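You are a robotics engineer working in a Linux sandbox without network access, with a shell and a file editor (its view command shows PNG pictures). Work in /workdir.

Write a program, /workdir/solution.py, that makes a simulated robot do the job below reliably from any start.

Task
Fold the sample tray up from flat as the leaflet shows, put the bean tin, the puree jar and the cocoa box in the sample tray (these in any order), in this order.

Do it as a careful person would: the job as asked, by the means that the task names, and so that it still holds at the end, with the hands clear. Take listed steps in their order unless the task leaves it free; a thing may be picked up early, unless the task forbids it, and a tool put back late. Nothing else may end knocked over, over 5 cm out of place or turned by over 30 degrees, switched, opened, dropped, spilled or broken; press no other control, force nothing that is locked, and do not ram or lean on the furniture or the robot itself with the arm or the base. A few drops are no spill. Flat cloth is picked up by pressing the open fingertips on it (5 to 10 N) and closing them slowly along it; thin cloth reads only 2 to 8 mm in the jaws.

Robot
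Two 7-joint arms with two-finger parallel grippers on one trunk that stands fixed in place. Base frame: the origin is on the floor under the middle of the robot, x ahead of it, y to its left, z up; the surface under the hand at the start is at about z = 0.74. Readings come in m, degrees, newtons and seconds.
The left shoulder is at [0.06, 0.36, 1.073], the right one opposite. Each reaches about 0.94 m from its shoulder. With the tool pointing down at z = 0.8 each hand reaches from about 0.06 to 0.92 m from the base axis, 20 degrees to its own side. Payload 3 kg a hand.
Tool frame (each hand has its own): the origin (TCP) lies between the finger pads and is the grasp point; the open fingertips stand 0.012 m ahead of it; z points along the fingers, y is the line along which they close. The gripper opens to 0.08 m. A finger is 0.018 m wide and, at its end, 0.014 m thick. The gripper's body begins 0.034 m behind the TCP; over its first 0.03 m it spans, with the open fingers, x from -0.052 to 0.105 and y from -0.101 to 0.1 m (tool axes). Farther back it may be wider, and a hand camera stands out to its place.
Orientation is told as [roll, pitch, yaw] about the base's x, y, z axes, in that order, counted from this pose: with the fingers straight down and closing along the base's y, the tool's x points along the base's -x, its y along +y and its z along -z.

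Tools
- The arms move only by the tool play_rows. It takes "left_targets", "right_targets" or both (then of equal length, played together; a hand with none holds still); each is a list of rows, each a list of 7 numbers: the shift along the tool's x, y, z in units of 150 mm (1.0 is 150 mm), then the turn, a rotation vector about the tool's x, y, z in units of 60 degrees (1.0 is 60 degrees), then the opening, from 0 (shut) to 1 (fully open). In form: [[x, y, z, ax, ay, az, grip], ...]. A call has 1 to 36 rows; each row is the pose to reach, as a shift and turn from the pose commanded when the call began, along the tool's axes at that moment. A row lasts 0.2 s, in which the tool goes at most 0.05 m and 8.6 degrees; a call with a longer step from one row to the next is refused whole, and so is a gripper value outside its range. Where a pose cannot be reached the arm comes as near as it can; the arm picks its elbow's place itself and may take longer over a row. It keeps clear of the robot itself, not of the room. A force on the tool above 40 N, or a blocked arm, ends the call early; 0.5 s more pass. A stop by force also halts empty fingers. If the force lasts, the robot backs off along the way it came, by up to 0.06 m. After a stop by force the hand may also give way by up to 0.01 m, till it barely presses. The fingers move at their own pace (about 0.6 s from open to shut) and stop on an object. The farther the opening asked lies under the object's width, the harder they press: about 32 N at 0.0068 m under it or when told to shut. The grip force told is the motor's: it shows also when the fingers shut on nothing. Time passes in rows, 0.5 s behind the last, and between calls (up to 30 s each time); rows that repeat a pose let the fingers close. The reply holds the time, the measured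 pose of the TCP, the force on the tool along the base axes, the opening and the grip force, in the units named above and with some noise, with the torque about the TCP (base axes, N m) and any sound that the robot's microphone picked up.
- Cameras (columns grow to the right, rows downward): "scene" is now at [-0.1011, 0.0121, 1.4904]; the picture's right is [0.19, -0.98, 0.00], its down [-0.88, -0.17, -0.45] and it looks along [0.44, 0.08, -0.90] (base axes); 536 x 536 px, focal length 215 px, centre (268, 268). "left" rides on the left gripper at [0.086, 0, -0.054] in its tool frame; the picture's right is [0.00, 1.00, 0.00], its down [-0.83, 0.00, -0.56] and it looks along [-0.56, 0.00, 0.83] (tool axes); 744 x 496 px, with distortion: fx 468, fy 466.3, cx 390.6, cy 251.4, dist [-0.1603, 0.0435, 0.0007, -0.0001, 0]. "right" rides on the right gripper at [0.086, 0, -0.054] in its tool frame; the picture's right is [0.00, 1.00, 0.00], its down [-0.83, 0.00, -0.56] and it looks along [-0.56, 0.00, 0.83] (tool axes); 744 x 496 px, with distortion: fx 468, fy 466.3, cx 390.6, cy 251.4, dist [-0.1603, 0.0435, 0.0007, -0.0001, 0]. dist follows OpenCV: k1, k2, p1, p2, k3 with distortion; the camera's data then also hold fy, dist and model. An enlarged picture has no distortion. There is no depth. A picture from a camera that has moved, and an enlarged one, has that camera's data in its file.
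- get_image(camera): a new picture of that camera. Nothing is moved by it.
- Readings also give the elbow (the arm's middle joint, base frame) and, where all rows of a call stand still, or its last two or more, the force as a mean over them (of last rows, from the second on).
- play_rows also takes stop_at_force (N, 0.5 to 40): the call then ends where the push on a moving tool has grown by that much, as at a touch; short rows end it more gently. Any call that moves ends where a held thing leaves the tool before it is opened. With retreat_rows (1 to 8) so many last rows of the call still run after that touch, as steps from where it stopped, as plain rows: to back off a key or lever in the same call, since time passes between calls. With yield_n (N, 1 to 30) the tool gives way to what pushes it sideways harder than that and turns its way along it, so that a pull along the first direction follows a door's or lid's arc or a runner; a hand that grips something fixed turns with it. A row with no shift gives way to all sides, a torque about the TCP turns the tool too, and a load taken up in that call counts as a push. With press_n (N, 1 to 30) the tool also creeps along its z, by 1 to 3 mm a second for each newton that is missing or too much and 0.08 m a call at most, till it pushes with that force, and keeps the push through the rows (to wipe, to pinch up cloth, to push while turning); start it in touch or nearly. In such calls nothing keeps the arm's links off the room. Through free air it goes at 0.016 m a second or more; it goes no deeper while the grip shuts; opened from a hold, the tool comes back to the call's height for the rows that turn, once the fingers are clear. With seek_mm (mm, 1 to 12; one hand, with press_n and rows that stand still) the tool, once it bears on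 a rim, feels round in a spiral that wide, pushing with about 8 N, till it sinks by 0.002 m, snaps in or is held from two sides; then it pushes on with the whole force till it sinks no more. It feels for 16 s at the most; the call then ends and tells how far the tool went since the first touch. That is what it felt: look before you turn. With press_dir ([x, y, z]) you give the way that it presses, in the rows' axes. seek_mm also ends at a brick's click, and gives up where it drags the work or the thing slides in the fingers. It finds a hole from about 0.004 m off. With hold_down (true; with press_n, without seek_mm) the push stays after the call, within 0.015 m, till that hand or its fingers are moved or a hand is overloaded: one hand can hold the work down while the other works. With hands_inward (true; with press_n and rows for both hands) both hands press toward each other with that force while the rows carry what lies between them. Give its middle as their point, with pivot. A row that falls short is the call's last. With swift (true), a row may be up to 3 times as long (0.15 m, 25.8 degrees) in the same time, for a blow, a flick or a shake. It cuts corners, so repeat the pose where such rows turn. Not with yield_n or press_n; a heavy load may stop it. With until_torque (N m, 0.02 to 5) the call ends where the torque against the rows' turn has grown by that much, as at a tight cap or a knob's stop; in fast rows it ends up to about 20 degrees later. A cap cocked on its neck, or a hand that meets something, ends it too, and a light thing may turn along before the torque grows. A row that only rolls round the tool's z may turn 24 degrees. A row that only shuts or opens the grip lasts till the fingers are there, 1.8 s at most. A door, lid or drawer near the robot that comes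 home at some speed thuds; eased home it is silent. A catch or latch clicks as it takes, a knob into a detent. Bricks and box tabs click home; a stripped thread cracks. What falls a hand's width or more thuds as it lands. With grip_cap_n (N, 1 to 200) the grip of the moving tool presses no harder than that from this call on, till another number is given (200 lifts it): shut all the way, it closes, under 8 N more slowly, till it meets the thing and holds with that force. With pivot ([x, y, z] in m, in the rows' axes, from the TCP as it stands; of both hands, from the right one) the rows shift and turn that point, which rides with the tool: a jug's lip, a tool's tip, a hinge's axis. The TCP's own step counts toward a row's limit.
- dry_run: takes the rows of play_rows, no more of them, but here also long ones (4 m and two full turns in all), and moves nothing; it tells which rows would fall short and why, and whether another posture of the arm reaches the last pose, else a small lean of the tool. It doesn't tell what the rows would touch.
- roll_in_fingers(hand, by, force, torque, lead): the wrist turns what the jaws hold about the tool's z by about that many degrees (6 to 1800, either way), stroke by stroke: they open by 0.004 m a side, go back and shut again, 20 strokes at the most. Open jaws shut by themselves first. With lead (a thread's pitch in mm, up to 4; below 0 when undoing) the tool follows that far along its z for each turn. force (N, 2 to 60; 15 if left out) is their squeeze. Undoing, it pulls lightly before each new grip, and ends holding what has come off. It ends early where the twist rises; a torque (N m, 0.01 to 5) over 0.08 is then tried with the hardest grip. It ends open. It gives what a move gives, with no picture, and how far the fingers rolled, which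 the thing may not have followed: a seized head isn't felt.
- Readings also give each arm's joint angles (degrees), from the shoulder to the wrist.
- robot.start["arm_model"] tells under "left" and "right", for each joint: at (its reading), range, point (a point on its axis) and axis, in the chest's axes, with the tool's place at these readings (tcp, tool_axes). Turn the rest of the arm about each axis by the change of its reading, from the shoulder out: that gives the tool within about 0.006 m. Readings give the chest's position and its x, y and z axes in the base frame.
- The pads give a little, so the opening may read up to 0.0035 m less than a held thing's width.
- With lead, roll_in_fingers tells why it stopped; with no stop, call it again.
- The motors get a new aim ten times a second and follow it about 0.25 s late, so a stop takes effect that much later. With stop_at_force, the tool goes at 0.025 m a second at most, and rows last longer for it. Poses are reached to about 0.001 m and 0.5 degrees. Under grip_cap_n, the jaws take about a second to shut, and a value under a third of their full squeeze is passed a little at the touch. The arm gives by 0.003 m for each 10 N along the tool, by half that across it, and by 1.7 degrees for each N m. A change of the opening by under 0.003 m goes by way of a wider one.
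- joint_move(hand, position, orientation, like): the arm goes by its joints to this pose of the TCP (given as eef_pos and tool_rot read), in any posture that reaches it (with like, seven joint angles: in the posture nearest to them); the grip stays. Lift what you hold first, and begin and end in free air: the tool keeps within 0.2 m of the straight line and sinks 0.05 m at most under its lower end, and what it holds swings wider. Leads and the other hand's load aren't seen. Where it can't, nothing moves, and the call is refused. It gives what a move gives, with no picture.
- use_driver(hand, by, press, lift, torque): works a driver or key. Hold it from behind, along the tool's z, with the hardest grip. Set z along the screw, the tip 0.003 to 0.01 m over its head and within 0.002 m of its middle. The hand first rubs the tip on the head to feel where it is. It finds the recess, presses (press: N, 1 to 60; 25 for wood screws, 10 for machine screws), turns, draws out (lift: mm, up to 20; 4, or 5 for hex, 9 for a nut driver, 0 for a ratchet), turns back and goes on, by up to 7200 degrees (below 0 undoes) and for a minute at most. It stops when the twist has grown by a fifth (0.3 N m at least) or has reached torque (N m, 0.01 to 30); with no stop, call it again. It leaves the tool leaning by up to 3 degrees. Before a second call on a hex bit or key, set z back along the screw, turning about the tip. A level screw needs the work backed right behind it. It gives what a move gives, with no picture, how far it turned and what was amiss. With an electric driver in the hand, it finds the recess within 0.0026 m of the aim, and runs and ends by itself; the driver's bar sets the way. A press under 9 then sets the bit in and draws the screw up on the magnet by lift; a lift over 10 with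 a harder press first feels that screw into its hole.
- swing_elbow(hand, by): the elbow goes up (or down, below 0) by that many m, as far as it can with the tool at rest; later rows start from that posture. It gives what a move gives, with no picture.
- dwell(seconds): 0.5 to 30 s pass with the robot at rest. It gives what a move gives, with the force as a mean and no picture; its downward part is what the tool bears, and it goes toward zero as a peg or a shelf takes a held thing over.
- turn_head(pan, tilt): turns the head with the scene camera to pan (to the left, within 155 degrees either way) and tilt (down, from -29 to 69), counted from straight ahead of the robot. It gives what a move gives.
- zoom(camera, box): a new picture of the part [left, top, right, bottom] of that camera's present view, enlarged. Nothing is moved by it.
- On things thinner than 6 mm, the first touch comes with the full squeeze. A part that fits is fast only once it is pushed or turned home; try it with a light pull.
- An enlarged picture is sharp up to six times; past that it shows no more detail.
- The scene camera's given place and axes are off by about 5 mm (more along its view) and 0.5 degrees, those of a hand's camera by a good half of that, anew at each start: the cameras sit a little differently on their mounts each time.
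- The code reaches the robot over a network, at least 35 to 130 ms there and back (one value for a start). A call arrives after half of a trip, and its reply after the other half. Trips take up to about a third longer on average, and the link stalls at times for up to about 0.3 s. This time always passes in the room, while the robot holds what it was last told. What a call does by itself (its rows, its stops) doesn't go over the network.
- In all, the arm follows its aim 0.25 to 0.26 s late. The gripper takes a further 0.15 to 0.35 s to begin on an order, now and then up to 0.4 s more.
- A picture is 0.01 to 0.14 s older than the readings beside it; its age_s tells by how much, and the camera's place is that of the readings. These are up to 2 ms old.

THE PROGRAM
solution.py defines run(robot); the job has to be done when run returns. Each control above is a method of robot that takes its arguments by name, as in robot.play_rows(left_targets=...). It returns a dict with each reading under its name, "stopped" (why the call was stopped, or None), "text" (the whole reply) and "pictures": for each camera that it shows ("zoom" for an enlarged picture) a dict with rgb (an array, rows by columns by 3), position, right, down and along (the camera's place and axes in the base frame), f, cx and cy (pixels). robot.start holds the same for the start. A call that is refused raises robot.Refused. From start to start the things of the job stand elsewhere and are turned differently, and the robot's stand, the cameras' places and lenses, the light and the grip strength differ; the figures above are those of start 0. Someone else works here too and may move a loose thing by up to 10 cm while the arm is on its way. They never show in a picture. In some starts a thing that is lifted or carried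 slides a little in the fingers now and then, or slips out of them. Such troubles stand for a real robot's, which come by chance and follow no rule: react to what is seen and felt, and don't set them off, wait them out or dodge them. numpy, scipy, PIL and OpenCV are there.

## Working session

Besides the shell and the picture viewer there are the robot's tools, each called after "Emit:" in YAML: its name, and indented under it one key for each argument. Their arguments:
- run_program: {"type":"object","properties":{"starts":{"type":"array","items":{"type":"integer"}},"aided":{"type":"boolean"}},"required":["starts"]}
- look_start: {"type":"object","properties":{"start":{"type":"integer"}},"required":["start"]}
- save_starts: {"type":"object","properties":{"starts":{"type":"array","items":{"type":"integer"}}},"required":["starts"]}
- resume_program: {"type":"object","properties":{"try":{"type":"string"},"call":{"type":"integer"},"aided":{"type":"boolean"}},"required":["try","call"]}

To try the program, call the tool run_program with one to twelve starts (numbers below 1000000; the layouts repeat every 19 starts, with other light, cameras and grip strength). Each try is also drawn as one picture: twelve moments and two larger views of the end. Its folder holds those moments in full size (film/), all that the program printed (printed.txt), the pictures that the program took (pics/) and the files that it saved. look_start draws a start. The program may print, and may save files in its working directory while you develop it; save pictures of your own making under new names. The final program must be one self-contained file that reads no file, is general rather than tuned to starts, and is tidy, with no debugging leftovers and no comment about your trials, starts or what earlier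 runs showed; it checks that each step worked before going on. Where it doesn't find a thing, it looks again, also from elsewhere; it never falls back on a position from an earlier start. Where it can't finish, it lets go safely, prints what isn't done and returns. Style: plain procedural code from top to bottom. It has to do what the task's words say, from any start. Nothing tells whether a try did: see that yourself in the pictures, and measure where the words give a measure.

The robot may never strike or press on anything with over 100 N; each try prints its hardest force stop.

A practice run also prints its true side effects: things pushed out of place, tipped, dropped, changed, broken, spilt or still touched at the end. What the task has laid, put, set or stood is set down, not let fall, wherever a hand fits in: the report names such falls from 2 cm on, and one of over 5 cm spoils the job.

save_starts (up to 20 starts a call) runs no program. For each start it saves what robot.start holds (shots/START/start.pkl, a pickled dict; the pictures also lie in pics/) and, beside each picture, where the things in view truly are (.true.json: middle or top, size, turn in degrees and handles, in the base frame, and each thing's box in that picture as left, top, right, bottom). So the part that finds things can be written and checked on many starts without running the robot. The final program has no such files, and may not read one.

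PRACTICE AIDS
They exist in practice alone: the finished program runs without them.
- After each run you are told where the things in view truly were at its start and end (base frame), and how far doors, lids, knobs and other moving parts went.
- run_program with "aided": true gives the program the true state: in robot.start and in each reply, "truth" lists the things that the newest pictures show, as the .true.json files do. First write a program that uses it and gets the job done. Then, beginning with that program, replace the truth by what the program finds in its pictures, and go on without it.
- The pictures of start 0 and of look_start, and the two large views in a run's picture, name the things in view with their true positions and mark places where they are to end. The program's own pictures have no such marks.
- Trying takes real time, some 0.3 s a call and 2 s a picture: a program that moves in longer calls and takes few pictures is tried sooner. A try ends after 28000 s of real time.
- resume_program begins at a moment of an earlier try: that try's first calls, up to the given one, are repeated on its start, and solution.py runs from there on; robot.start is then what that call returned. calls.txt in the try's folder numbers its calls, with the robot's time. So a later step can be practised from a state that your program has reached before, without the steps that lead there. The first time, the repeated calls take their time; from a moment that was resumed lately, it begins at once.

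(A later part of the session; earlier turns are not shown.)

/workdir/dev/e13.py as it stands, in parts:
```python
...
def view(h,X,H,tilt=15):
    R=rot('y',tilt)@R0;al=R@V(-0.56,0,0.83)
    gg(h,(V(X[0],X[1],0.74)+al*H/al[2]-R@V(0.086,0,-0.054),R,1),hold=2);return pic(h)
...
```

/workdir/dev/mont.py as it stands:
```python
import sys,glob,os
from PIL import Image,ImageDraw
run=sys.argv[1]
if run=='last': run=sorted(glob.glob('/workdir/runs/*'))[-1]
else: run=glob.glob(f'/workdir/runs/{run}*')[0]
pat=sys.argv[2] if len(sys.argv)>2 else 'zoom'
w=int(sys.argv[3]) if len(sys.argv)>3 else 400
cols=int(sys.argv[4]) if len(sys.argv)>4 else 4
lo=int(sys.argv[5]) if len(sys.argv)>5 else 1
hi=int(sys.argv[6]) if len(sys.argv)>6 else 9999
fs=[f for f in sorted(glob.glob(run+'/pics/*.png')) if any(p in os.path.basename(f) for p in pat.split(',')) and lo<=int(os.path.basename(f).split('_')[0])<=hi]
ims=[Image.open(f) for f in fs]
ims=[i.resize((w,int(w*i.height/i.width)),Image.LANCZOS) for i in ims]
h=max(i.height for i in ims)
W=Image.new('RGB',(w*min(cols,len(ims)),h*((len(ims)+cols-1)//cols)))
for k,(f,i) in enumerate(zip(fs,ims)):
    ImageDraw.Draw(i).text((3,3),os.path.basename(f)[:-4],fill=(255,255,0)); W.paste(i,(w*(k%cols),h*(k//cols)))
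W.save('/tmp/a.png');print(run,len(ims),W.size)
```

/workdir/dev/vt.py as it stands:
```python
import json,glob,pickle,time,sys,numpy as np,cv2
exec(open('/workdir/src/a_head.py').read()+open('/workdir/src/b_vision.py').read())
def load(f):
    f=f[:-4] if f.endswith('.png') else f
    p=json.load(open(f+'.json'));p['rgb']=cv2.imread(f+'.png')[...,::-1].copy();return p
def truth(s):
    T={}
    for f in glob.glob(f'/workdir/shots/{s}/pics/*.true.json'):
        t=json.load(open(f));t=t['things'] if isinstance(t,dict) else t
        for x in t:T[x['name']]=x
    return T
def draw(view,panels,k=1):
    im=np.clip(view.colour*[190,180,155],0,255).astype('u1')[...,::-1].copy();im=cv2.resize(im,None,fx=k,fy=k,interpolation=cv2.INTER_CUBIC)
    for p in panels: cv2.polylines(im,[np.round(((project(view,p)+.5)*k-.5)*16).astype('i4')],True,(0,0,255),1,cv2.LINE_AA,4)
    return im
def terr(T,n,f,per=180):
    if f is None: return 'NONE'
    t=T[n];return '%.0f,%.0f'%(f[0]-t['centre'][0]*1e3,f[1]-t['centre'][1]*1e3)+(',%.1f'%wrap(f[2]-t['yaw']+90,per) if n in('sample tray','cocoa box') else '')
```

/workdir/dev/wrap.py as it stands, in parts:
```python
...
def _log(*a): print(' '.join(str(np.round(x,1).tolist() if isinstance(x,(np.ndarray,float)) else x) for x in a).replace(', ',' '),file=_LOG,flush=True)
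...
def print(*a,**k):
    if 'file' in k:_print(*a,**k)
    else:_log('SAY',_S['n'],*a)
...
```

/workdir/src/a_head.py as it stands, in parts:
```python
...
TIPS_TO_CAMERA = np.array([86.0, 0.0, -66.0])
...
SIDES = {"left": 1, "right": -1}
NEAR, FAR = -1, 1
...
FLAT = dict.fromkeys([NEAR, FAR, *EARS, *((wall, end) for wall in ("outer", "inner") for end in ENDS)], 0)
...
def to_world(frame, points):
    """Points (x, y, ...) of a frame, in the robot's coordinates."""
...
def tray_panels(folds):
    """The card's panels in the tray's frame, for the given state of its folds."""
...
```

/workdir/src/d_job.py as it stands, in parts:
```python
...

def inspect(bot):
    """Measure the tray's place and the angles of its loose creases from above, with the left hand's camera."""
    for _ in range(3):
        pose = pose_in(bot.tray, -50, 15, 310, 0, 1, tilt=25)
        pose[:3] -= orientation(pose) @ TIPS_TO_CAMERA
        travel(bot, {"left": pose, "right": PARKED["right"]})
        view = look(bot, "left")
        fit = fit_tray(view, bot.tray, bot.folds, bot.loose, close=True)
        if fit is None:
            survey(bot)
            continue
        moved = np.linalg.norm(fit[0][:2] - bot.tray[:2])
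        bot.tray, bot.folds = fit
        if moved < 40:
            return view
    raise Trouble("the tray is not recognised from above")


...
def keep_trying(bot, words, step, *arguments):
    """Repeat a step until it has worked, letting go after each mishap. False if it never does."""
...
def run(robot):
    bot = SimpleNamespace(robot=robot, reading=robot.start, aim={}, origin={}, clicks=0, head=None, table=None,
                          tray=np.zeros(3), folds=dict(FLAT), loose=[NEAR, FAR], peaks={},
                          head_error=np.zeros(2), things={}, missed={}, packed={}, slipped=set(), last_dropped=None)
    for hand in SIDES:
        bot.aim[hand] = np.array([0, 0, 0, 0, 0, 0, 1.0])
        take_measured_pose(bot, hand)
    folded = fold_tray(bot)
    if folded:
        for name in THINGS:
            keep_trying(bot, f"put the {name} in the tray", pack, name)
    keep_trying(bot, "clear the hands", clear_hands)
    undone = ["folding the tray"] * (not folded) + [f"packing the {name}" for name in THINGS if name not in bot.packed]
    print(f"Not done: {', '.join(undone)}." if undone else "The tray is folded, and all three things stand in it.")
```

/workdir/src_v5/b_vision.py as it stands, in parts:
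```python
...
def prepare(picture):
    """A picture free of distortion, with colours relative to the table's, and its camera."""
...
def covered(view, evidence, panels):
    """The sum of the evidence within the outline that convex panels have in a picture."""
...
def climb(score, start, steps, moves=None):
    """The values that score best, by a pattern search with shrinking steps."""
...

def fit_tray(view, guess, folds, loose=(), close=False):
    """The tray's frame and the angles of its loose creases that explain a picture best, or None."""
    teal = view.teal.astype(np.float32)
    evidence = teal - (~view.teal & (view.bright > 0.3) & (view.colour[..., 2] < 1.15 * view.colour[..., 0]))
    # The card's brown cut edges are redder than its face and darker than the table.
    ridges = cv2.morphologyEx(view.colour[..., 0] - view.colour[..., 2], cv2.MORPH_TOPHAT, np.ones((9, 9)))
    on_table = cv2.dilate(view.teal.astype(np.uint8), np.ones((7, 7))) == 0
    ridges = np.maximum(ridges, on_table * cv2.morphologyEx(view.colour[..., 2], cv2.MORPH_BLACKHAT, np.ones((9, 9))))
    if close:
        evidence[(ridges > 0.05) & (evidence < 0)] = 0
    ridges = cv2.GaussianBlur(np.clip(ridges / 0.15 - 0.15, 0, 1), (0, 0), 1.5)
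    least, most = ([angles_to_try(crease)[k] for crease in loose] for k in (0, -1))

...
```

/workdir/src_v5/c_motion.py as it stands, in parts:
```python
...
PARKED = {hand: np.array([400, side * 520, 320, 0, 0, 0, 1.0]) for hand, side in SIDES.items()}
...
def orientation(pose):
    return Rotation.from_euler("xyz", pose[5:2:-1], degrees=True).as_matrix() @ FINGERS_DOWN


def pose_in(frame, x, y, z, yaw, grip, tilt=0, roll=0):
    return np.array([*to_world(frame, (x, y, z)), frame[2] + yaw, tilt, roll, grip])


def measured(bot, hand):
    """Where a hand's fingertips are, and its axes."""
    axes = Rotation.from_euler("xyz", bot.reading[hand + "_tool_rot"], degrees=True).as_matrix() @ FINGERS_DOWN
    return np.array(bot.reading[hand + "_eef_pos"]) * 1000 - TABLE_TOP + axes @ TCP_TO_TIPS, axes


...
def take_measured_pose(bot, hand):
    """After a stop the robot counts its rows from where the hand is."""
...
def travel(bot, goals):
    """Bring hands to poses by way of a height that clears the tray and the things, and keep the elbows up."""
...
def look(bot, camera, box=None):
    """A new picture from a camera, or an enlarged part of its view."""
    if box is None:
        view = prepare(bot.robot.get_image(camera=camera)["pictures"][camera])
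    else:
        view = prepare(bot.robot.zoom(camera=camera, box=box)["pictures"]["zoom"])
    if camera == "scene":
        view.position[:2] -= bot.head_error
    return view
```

View /workdir/runs/065_start1007/film.png

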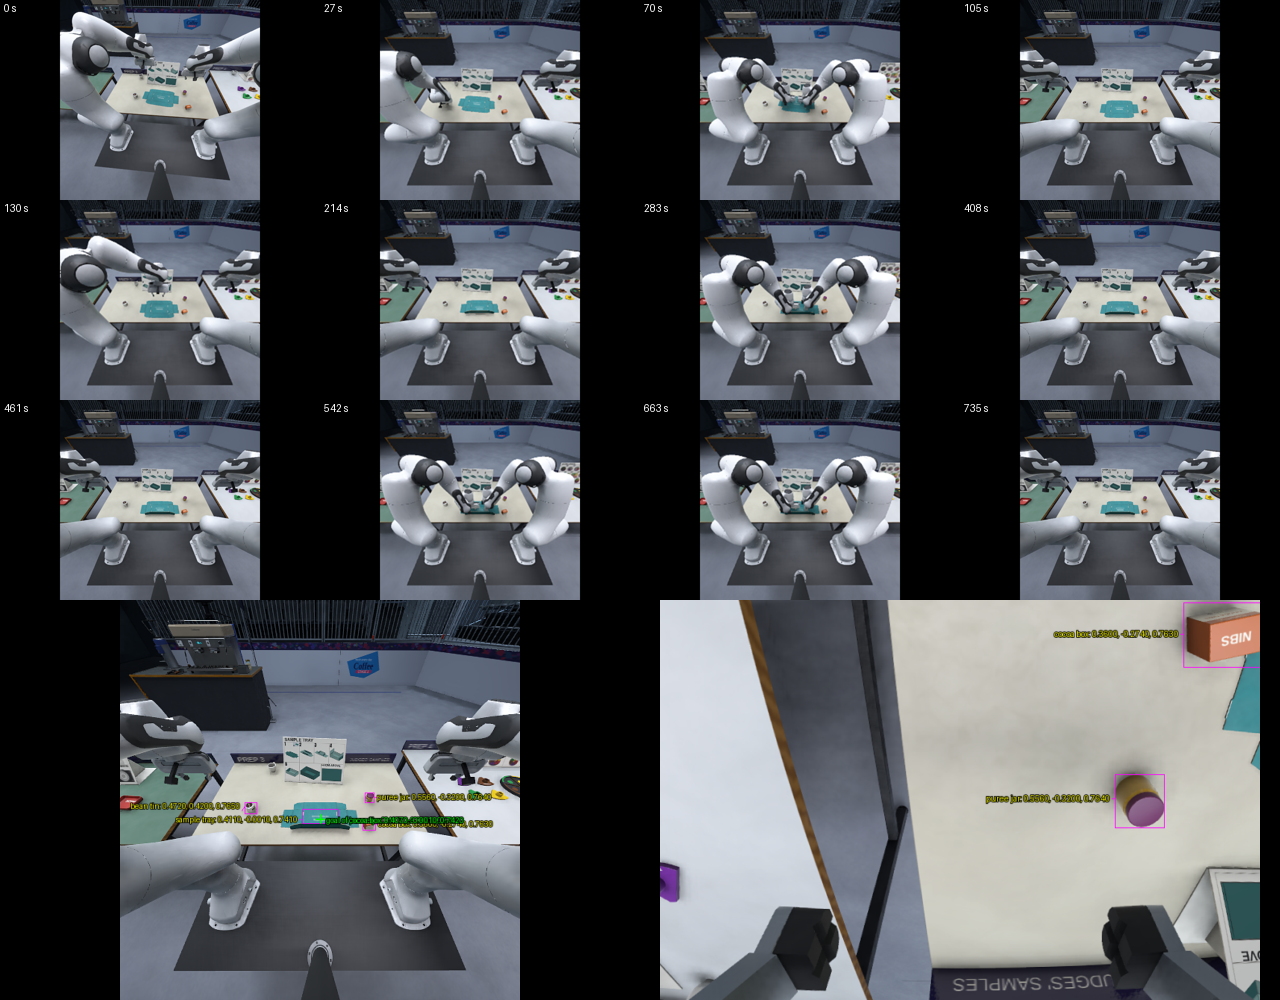

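```bash
cd /workdir; python3 dev/mont.py 065_start1007 left 500 3 100 225; cp /tmp/a.png /tmp/a1.png; python3 dev/mont.py 065_start1008 left 500 3 240 420; cp /tmp/a.png /tmp/a2.png; sed -n 125,200p runs/065_start1007/calls.txt | awk '{printf "%s:%s:%s ", $1,$2,substr($4,1,4)}'; echo; cat dev/fits.py
```

```text
/workdir/runs/065_start1007 7 (1500, 999)
/workdir/runs/065_start1008 11 (1500, 1332)
125:207.1:play 126:208.5:play 127:209.4:play 128:209.5:get_ 129:213.5:play 130:214.9:play 131:215.0:get_ 132:215.2:zoom 133:215.3:zoom 134:215.3:zoom 135:220.6:play 136:222.7:play 137:222.8:get_ 138:228.0:play 139:229.6:play 140:232.1:play 141:236.9:play 142:238.7:play 143:240.8:play 144:242.2:play 145:246.2:play 146:247.6:play 147:247.6:get_ 148:247.8:zoom 149:247.9:zoom 150:248.0:zoom 151:252.6:play 152:253.9:play 153:254.0:get_ 154:257.9:play 155:259.7:play 156:261.8:play 157:264.0:play 158:267.8:play 159:270.8:play 160:283.3:dwel 161:286.3:play 162:290.4:play 163:291.8:play 164:292.8:play 165:293.7:play 166:293.8:get_ 167:298.4:play 168:300.5:play 169:301.5:play 170:301.6:get_ 171:301.8:zoom 172:301.9:zoom 173:302.0:zoom 174:306.5:play 175:307.8:play 176:308.8:play 177:308.9:get_ 178:312.9:play 179:314.6:play 180:316.5:play 181:318.7:play 182:322.5:play 183:325.4:play 184:338.0:dwel 185:341.0:play 186:344.9:play 187:346.3:play 188:347.3:play 189:347.3:get_ 190:352.0:play 191:354.1:play 192:354.2:get_ 193:354.4:zoom 194:354.5:zoom 195:354.6:zoom 196:359.9:play 197:362.1:play 198:362.1:get_ 199:366.0:play 200:367.8:play 
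import sys,re,os;sys.path.insert(0,'/workdir/dev')
from vt import *
from multiprocessing import Pool
POS={0,4,5,8,9}
def cases(r):
    lay=int(r.split('start')[1])%19;L=sorted(glob.glob(r+'/pics/*_left.png'),key=lambda f:int(os.path.basename(f).split('_')[0]))[1:];k=-1;prev=None;out=[]
    for l in open(r+'/log.txt'):
        if l.startswith('#') and l.rstrip().endswith('get_image left'):k+=1
        if l.startswith('INSPECT'):
            n=int(l.split()[1]);st=pickle.load(open(f'{r}/state{n}.pkl','rb'))
            m=re.search(r'TRUE \[(\S+) (\S+) (\S+)\](.*)',l);T=dict((a,float(b)) for a,b in re.findall(r'(\w+)=(\S+)',m[4]))
            W={FAR:'f',NEAR:'b'} if lay in POS else {FAR:'b',NEAR:'f'};E={1:'r',-1:'l'} if lay in POS else {1:'l',-1:'r'}
            tr={s:T.get(W[s]+'w',0) for s in W}|{(s,e):T.get(E[e]+W[s]+'e',0) for s,e in EARS}
            for e in E:tr['outer',e]=T.get(E[e]+'ow',0);tr['inner',e]=T.get(E[e]+'iw',0)+T.get(E[e]+'wt',0)
            folds={c:(prev['folds'][c] if prev and c in st['loose'] else st['folds'][c]) for c in st['folds']}
            if k<len(L):out.append(dict(r=r,n=n,f=L[k],guess=st['tray']+(2,-2,.3),folds=folds,loose=st['loose'],peaks=st['peaks'],true=tr,frame=np.array([float(m[i]) for i in(1,2,3)])))
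            prev=st
    return out
def one(c):
    v=prepare(load(c['f']));loose=[x for x in c['loose'] if x not in EARS or x in c['peaks']]
    fit=fit_tray(v,c['guess'],c['folds'],loose,close=True)
    return c|{'fit':fit,'loose':loose}
if __name__=='__main__':
    cs=[c for r in sorted(glob.glob('/workdir/runs/055*')+glob.glob('/workdir/runs/062*')) for c in cases(r)[:(12 if r.endswith('51') else 24 if r.endswith('22') else 40)]]
    cs=cs[::int(sys.argv[1])] if len(sys.argv)>1 else cs
    res=Pool(2).map(one,cs,8);err={'wall':[],'ear':[],'outer':[],'inner':[],'x':[],'y':[]};bad=[]
    for c in res:
        if c['fit'] is None:bad.append(f"{c['r'][-11:]}#{c['n']} NONE");continue
        err['x'].append(c['fit'][0][0]-c['frame'][0]);err['y'].append(c['fit'][0][1]-c['frame'][1])
        for k in c['loose']:
            kind='wall' if k in(NEAR,FAR) else 'ear' if k in EARS else k[0];e=c['fit'][1][k]-c['true'][k]
            if kind=='inner' and c['true'][k]>170:continue
            err[kind].append(e)
            if abs(e)>{'wall':6,'ear':8,'outer':11,'inner':22}[kind]:bad.append(f"{c['r'][-11:]}#{c['n']} {k} {c['fit'][1][k]:.0f}/{c['true'][k]:.0f}")
    print(len(res),{k:(len(v),round(float(np.mean(v)),1),round(float(np.std(v)),1)) for k,v in err.items()});print(len(bad),'; '.join(bad[:45]).replace('_start',''))
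```

View /tmp/a1.png

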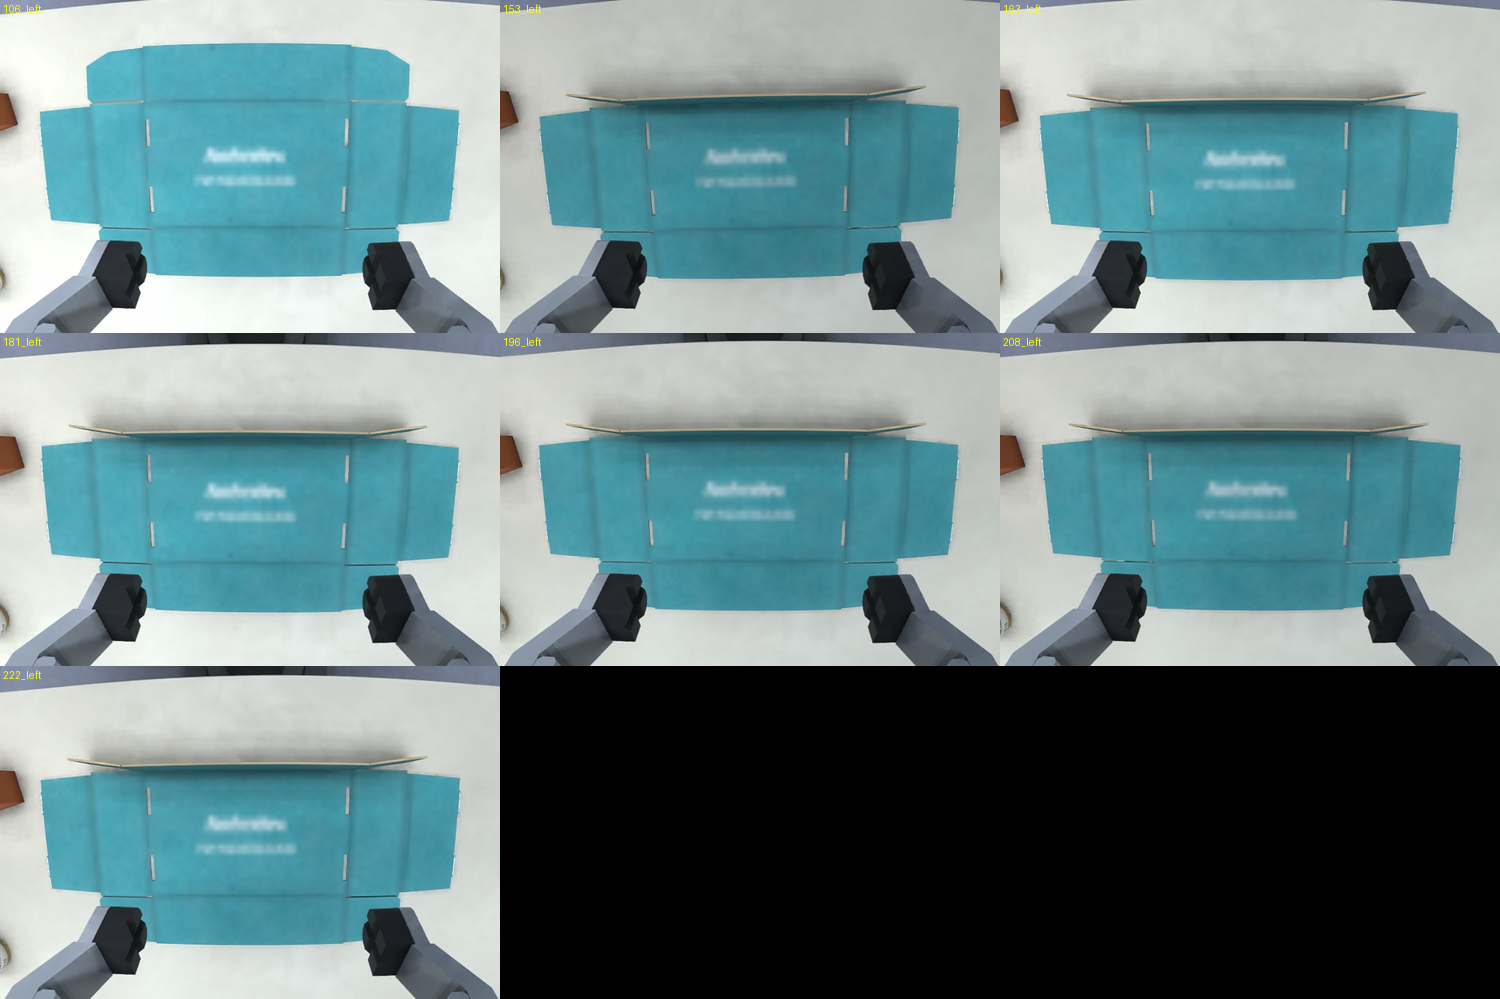

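View /tmp/a2.png

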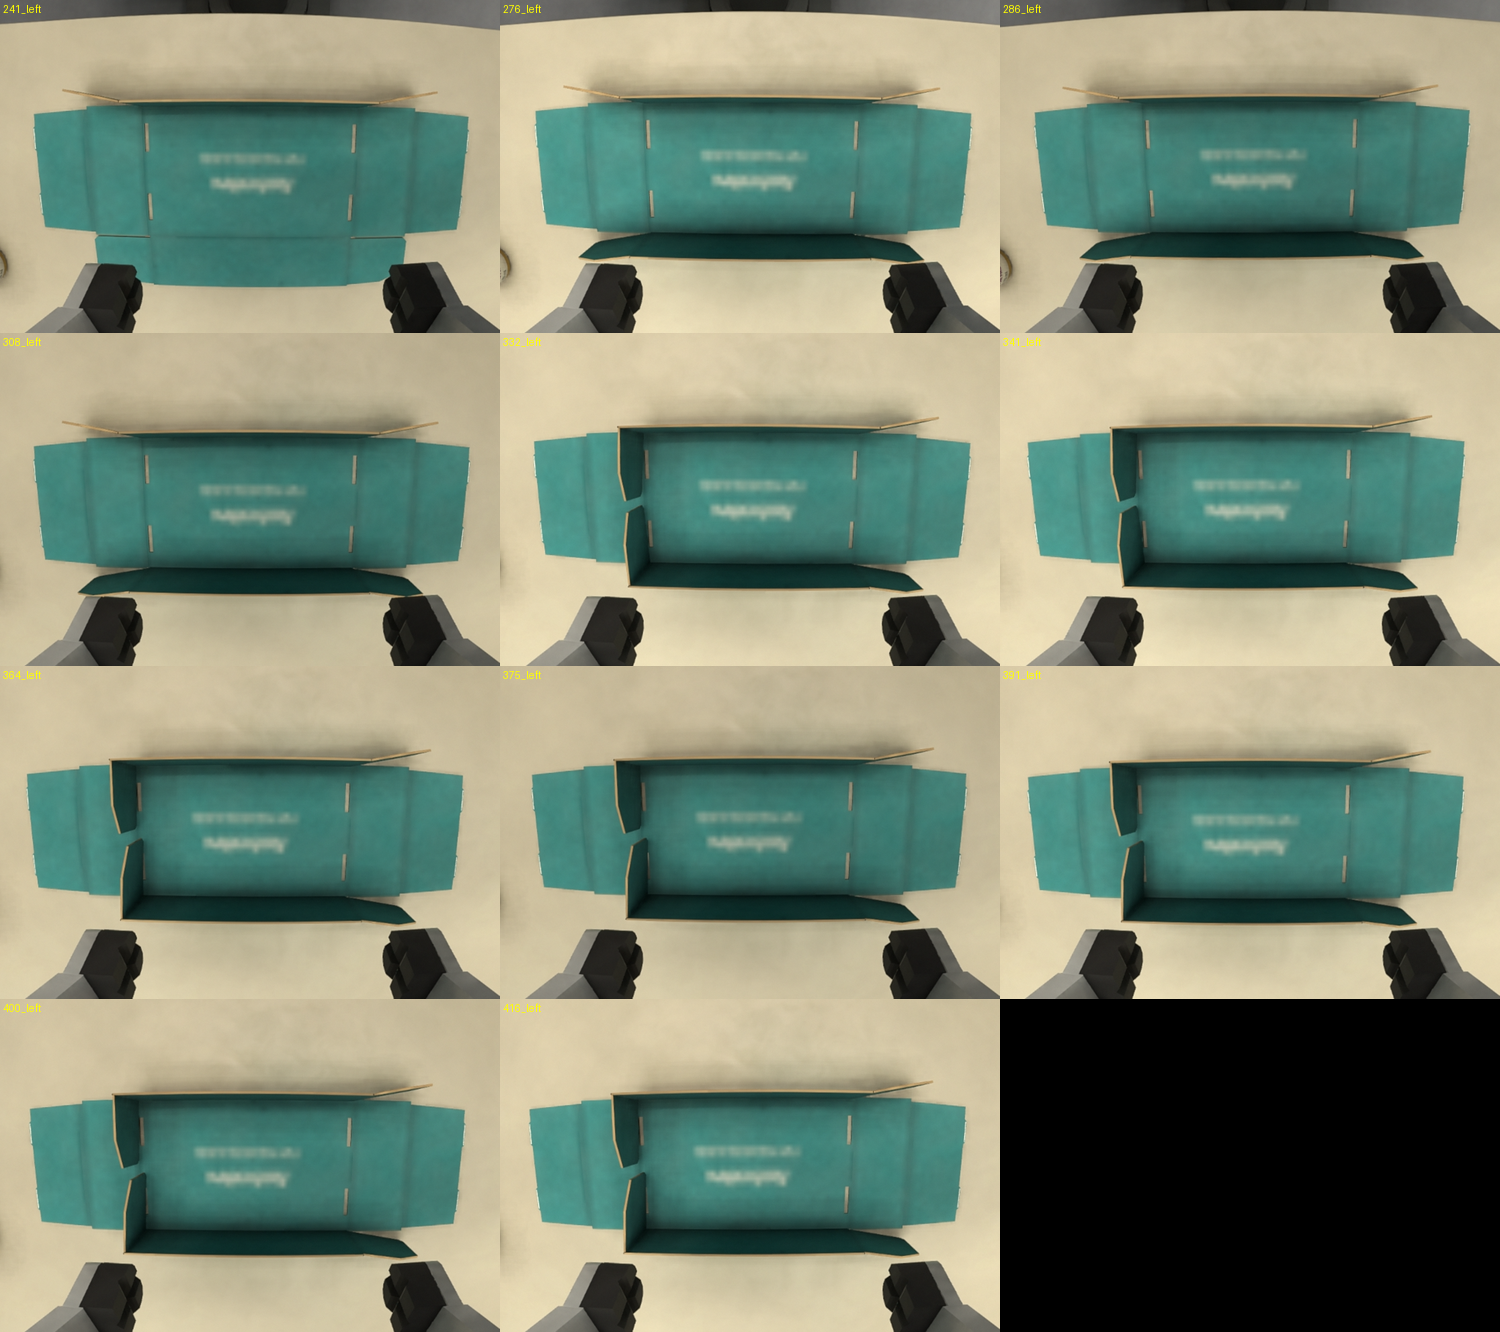

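```bash
cd /workdir; cat dev/vt.py | head -40; cat > /tmp/t1.py <<'E'
import sys;sys.path.insert(0,'/workdir/dev')
from vt import *
f=dict(FLAT);f[NEAR]=86
for n in (153,163,181,196,208,222,231):
    v=prepare(load(f'/workdir/runs/065_start1007/pics/{n}_left.png'))
    g=np.array([v.position[0]+50,v.position[1]-15,0])
    r=fit_tray(v,g,f,[NEAR,FAR],close=True);f=r[1]
    print(n,r[0].round(1),[r[1][k] for k in (NEAR,FAR)])
f=dict(FLAT);f[NEAR]=f[FAR]=88
L=[NEAR,FAR,(FAR,-1),(NEAR,-1)]
for n in (332,341,364,375,391,400):
    v=prepare(load(f'/workdir/runs/065_start1008/pics/{n}_left.png'))
    g=np.array([v.position[0]+50,v.position[1]-15,0])
    r=fit_tray(v,g,f,L,close=True);f=r[1]
    print(n,r[0].round(1),[r[1][k] for k in L])
E
python3 /tmp/t1.py
```

```text
import json,glob,pickle,time,sys,numpy as np,cv2
exec(open('/workdir/src/a_head.py').read()+open('/workdir/src/b_vision.py').read())
def load(f):
    f=f[:-4] if f.endswith('.png') else f
    p=json.load(open(f+'.json'));p['rgb']=cv2.imread(f+'.png')[...,::-1].copy();return p
def truth(s):
    T={}
    for f in glob.glob(f'/workdir/shots/{s}/pics/*.true.json'):
        t=json.load(open(f));t=t['things'] if isinstance(t,dict) else t
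        for x in t:T[x['name']]=x
    return T
def draw(view,panels,k=1):
    im=np.clip(view.colour*[190,180,155],0,255).astype('u1')[...,::-1].copy();im=cv2.resize(im,None,fx=k,fy=k,interpolation=cv2.INTER_CUBIC)
    for p in panels: cv2.polylines(im,[np.round(((project(view,p)+.5)*k-.5)*16).astype('i4')],True,(0,0,255),1,cv2.LINE_AA,4)
    return im
def terr(T,n,f,per=180):
    if f is None: return 'NONE'
    t=T[n];return '%.0f,%.0f'%(f[0]-t['centre'][0]*1e3,f[1]-t['centre'][1]*1e3)+(',%.1f'%wrap(f[2]-t['yaw']+90,per) if n in('sample tray','cocoa box') else '')
153 [ 4.219e+02  3.200e+00 -2.000e-01] [np.float64(88.5), np.float64(62.0)]
163 [ 4.22e+02  3.30e+00 -2.00e-01] [np.float64(88.0), np.float64(63.0)]
181 [406.4  -0.9  -0.8] [np.float64(88.0), np.float64(63.5)]
196 [406.9  -1.5  -0.5] [np.float64(88.0), np.float64(64.0)]
208 [407.   -0.9  -0.8] [np.float64(88.0), np.float64(63.5)]
222 [406.2  -1.5  -0.8] [np.float64(88.5), np.float64(63.0)]
231 [406.5  -1.5  -0.8] [np.float64(88.5), np.float64(63.5)]
332 [4.394e+02 5.100e+00 2.000e-01] [np.float64(85.0), np.float64(87.5), np.float64(80.0), np.float64(7.5)]
341 [4.39e+02 5.40e+00 2.00e-01] [np.float64(85.0), np.float64(87.0), np.float64(80.0), np.float64(7.5)]
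364 [437.2   4.7   0. ] [np.float64(85.5), np.float64(86.0), np.float64(88.0), np.float64(9.5)]
375 [435.3   4.1   0. ] [np.float64(87.5), np.float64(84.0), np.float64(89.5), np.float64(81.5)]
391 [ 4.347e+02  2.500e+00 -2.000e-01] [np.float64(87.0), np.float64(85.0), np.float64(90.0), np.float64(82.0)]
400 [ 4.351e+02  3.000e+00 -2.000e-01] [np.float64(87.0), np.float64(85.0), np.float64(89.5), np.float64(81.5)]
```

```bash
cd /workdir; cat > /tmp/t2.py <<'E'
import sys;sys.path.insert(0,'/workdir/dev')
from vt import *
def ridge(view):
    r1 = cv2.morphologyEx(view.colour[..., 0] - view.colour[..., 2], cv2.MORPH_TOPHAT, np.ones((9, 9)))
    on_table = cv2.dilate(view.teal.astype(np.uint8), np.ones((7, 7))) == 0
    r2=on_table * cv2.morphologyEx(view.colour[..., 2], cv2.MORPH_BLACKHAT, np.ones((9, 9)))
    n=lambda r:np.clip(r/0.15-0.15,0,1)*255
    return np.dstack([view.teal*70,n(r2),n(r1)]).astype('u1')
out=[]
for f,fo,L in(('065_start1007/pics/181_left',{NEAR:86},[NEAR,FAR]),('065_start1008/pics/332_left',{NEAR:88,FAR:88},[NEAR,FAR,(FAR,-1),(NEAR,-1)])):
    v=prepare(load('/workdir/runs/'+f));g=np.array([v.position[0]+50,v.position[1]-15,0])
    fr,a=fit_tray(v,g,{**FLAT,**fo},L,close=True)
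    im=draw(v,[to_world(fr,p) for p in tray_panels(a)])
    out.append(np.hstack([im[80:440],ridge(v)[80:440]]))
cv2.imwrite('/tmp/a.png',np.vstack(out))
E
python3 /tmp/t2.py
```

```text
(no output)
```

View /tmp/a.png

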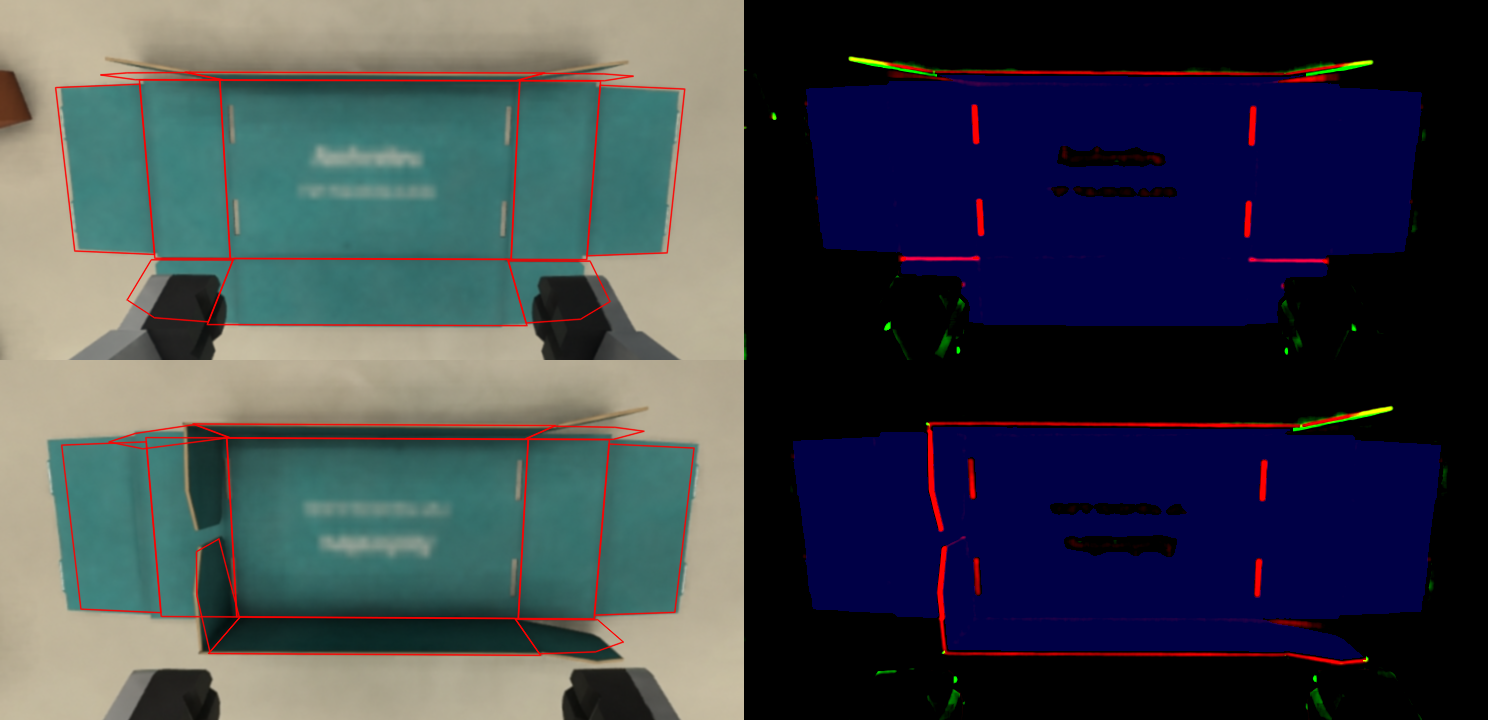

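```bash
cd /workdir; nproc; cat > /tmp/t3.py <<'E'
import sys,os,re;sys.path.insert(0,'/workdir/dev')
from vt import *
from multiprocessing import Pool
def first(r):
    L=sorted(glob.glob(r+'/pics/*_left.png'),key=lambda f:int(os.path.basename(f).split('_')[0]))[1:]
    for f in L:
        p=json.load(open(f[:-4]+'.json'))
        if abs(p['position'][2]-1.05)<0.004:return f
def one(r):
    v=prepare(load(first(r)));g=np.array([v.position[0]+50,v.position[1]-15,0])
    fr,a=fit_tray(v,g,FLAT,[],close=True)
    ev=v.teal.astype(np.float32)-(~v.teal&(v.bright>0.3)&(v.colour[...,2]<1.15*v.colour[...,0]))
    P=tray_panels(FLAT)
    def sc(x):return covered(v,ev,[to_world((x[0],x[1],x[2]/2),p)+(0,0,x[3]) for p in P])
    x=climb(sc,(fr[0],fr[1],2*fr[2],0),(4,2,1,.5,.25))
    t=''
    if os.path.exists(r+'/log.txt'):
        l=[l for l in open(r+'/log.txt') if l.startswith('INSPECT')][0];m=re.search(r'TRUE \[(\S+) (\S+) (\S+)\]',l);t='err %.1f %.1f'%(x[0]-float(m[1]),x[1]-float(m[2]))
    return '%s dz %.1f shift %.1f %.1f %s'%(r[14:],x[3],x[0]-fr[0],x[1]-fr[1],t)
print('\n'.join(Pool(2).map(one,sorted(glob.glob('/workdir/runs/055*')+glob.glob('/workdir/runs/062*')+glob.glob('/workdir/runs/065*')))))
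E
python3 /tmp/t3.py
```

```text
2
055_start22 dz 5.5 shift -0.2 2.8 err 0.1 -2.6
055_start25 dz -1.0 shift 0.5 0.0 err 2.6 -2.8
055_start38 dz -1.5 shift 0.5 0.2 err 0.4 -2.6
055_start39 dz -0.2 shift 0.0 -0.2 err -1.8 -0.2
055_start42 dz 0.0 shift -0.2 0.0 err 2.0 0.3
055_start45 dz 4.2 shift 0.5 1.2 err 3.6 -2.5
055_start48 dz 0.0 shift 0.5 0.0 err 0.9 0.8
055_start49 dz 0.8 shift -0.5 0.2 err 3.9 -4.7
055_start51 dz 0.0 shift 0.5 -0.2 err -0.2 0.7
055_start52 dz 1.2 shift 0.2 0.5 err 2.6 -0.9
055_start55 dz 4.0 shift -0.2 -0.2 err -0.0 1.2
055_start56 dz 0.8 shift 0.2 -0.2 err -0.3 -2.6
062_start57 dz -2.0 shift -0.5 -0.2 err -0.3 1.2
062_start59 dz -3.8 shift -0.5 -0.2 err 0.7 -0.4
062_start60 dz 3.0 shift 0.2 -0.5 err -3.8 0.2
062_start61 dz 3.2 shift 0.2 0.0 err 2.1 -2.6
062_start62 dz 4.8 shift 0.0 -0.2 err -0.6 3.2
062_start65 dz -3.0 shift 0.0 0.0 err -1.3 2.5
062_start66 dz 5.2 shift 0.5 -1.5 err 1.3 0.8
062_start67 dz -0.8 shift 0.0 0.0 err -2.5 -3.0
062_start69 dz 1.5 shift -0.5 0.0 err 1.3 -1.6
062_start70 dz -1.8 shift -0.2 -0.2 err -4.4 2.2
062_start72 dz 0.8 shift 0.2 0.0 err -1.9 -2.0
062_start73 dz 4.0 shift -0.5 -0.5 err 0.5 -1.3
065_start1000 dz 2.0 shift 0.0 -0.5 
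065_start1001 dz -1.0 shift 0.0 0.0 
065_start1002 dz 3.2 shift -0.2 0.0 
065_start1003 dz -1.2 shift 0.5 -0.5 
065_start1004 dz 3.2 shift 0.5 0.2 
065_start1005 dz -1.0 shift 0.5 0.2 
065_start1006 dz 1.8 shift -0.5 -0.2 
065_start1007 dz -5.5 shift -0.2 -0.8 
065_start1008 dz 8.0 shift 0.2 3.0 
065_start1009 dz 0.0 shift -0.2 -0.2 
065_start1010 dz -1.0 shift -0.2 -0.2 
065_start1011 dz 3.0 shift 0.2 -0.2 
```

```bash
cd /workdir; cat dev/ed.py; cat dev/m.sh; cat dev/s.sh; cat > /tmp/e1.py <<'E'
exec(open('/workdir/dev/ed.py').read())
def rep(p,old,new):
    s=open(p).read();assert s.count(old)==1,(s.count(old),old);open(p,'w').write(s.replace(old,new))
b='/workdir/src/b_vision.py';c='/workdir/src/c_motion.py';d='/workdir/src/d_job.py'
rep(b,'''def fit_tray(view, guess, folds, loose=(), close=False):
    """The tray's frame and the angles of its loose creases that explain a picture best, or None."""
    teal = view.teal.astype(np.float32)
    evidence = teal - (~view.teal & (view.bright > 0.3) & (view.colour[..., 2] < 1.15 * view.colour[..., 0]))
''','''def card_evidence(view):
    """One where a picture shows card, minus one where it shows table, and zero on the fingers."""
    table = ~view.teal & (view.bright > 0.3) & (view.colour[..., 2] < 1.15 * view.colour[..., 0])
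    return view.teal.astype(np.float32) - table


def seeming_place(view, guess):
    """Where the middle of the flat blank seems to be in a picture, its height included."""
    evidence, panels = card_evidence(view), tray_panels(FLAT)

    def score(values):
        x, y, z, turn = values
        return covered(view, evidence, [to_world((x, y, turn / 2), panel) + (0, 0, z) for panel in panels])

    return climb(score, (guess[0], guess[1], 0, 2 * guess[2]), (8, 4, 2, 1, 0.5, 0.25))[:3]


def fit_tray(view, guess, folds, loose=(), close=False):
    """The tray's frame and the angles of its loose creases that explain a picture best, or None."""
    teal, evidence = view.teal.astype(np.float32), card_evidence(view)
''')
rep(c,'''        view.position[:2] -= bot.head_error
    return view
''','''        view.position[:2] -= bot.head_error
    else:
        view.position -= measured(bot, camera)[1] @ bot.camera_error[camera]
    return view
''')
rep(d,'''def inspect(bot):
''','''def look_down(bot, hand, turn=0):
    """A picture of the tray from above, with the other hand out of the way."""
    pose = pose_in(bot.tray + (0, 0, turn), -50, 15, 310, 0, 1, tilt=25)
    pose[:3] -= orientation(pose) @ TIPS_TO_CAMERA
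    travel(bot, {**PARKED, hand: pose})
    return look(bot, hand)


def inspect(bot):
''')
rep(d,'''        pose = pose_in(bot.tray, -50, 15, 310, 0, 1, tilt=25)
        pose[:3] -= orientation(pose) @ TIPS_TO_CAMERA
        travel(bot, {"left": pose, "right": PARKED["right"]})
        view = look(bot, "left")
''','''        view = look_down(bot, "left")
''')
rep(d,'''                          head_error=np.zeros(2), things={}, missed={}, packed={}, slipped=set(), last_dropped=None)
''','''                          head_error=np.zeros(2), camera_error={hand: np.zeros(3) for hand in SIDES},
                          things={}, missed={}, packed={}, slipped=set(), last_dropped=None)
''')
E
python3 /tmp/e1.py; cat > dev/probe_cal.py <<'E'
def main(robot):
    bot = SimpleNamespace(robot=robot, reading=robot.start, aim={}, origin={}, clicks=0, head=None, table=None,
                          tray=np.zeros(3), folds=dict(FLAT), loose=[], peaks={},
                          head_error=np.zeros(2), camera_error={hand: np.zeros(3) for hand in SIDES},
                          things={}, missed={}, packed={}, slipped=set(), last_dropped=None)
    for hand in SIDES:
        bot.aim[hand] = np.array([0, 0, 0, 0, 0, 0, 1.0])
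        take_measured_pose(bot, hand)
    keep_trying(bot, "bring", get_bearings)
    out=[]
    for hand in SIDES:
        for turn in (0,-50,50):
            try:
                v=look_down(bot,hand,turn)
                p=seeming_place(v,bot.tray);t=_S['T']['sample tray']
                out.append((hand,turn,p,measured(bot,hand)[1],t['centre'],t['yaw'],bot.tray));_log('CAL',hand,turn,p-np.array([*t['centre'][:2],0])*1e3,np.array(bot.reading[hand+'_joint angles']))
            except Exception as e:_log('CALX',hand,turn,e)
    _pk.dump(out,open('cal.pkl','wb'))
E
dev/b.sh dev/probe_cal.py
```

```text
import re
A,B,C,D=['/workdir/src/'+n+'.py' for n in('a_head','b_vision','c_motion','d_job')]
def sub(f,a,b):
    s=open(f).read();assert s.count(a)==1,(s.count(a),f,a);open(f,'w').write(s.replace(a,b))
def fn(f,name,new):
    s=open(f).read();m=re.search(r'^def %s\(.*?(?=^def |^# -----|^[A-Z_]+ = |\Z)'%name,s,re.S|re.M);assert m,name
    open(f,'w').write(s[:m.start()]+(new.strip('\n')+'\n\n\n' if new else '')+s[m.end():])
#!/bin/bash
# m.sh extra.py state1.pkl state2.pkl ... : dev build with several states, picked by the tray's true place
cd /workdir; x=$1; shift; cat src/a_head.py src/b_vision.py src/c_motion.py src/d_job.py dev/wrap.py > solution.py
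python3 - "$@" >> solution.py <<'P'
import sys,base64,zlib
print('import base64,zlib\nSTATES=[_pk.loads(zlib.decompress(base64.b64decode(s))) for s in %r]'%[base64.b64encode(zlib.compress(open(f,'rb').read())) for f in sys.argv[1:]])
P
cat dev/r6.py $x >> solution.py; python3 -m py_compile solution.py
#!/bin/bash
# s.sh n : brief of the last n runs
cd /workdir; for r in $(ls -d runs/* | tail -${1:-1}); do echo "== $r $(grep -c 'DONE crease_long' $r/log.txt) walls; press $(grep -cE ' insist<(press_tabs|pinch_end)' $r/log.txt); $(grep '^END' $r/log.txt)"; grep -E "^(SAY|CRASH)|its limit|blocked|out of reach|Error|^  File|thud|TILT" $r/log.txt | grep -vE "^RAISE|^SAY.*(its limit|left the tool)" | sed -E 's/ \(the readings.*//; s/F passed its limit at/STOP/; s/Trying to //' | cut -c1-${C:-170} | head -${H:-14}; grep '^INSIDE' $r/log.txt | tail -1;  grep '^INSPECT' $r/log.txt | tail -1 | sed 's/.*TRUE//'; done
```

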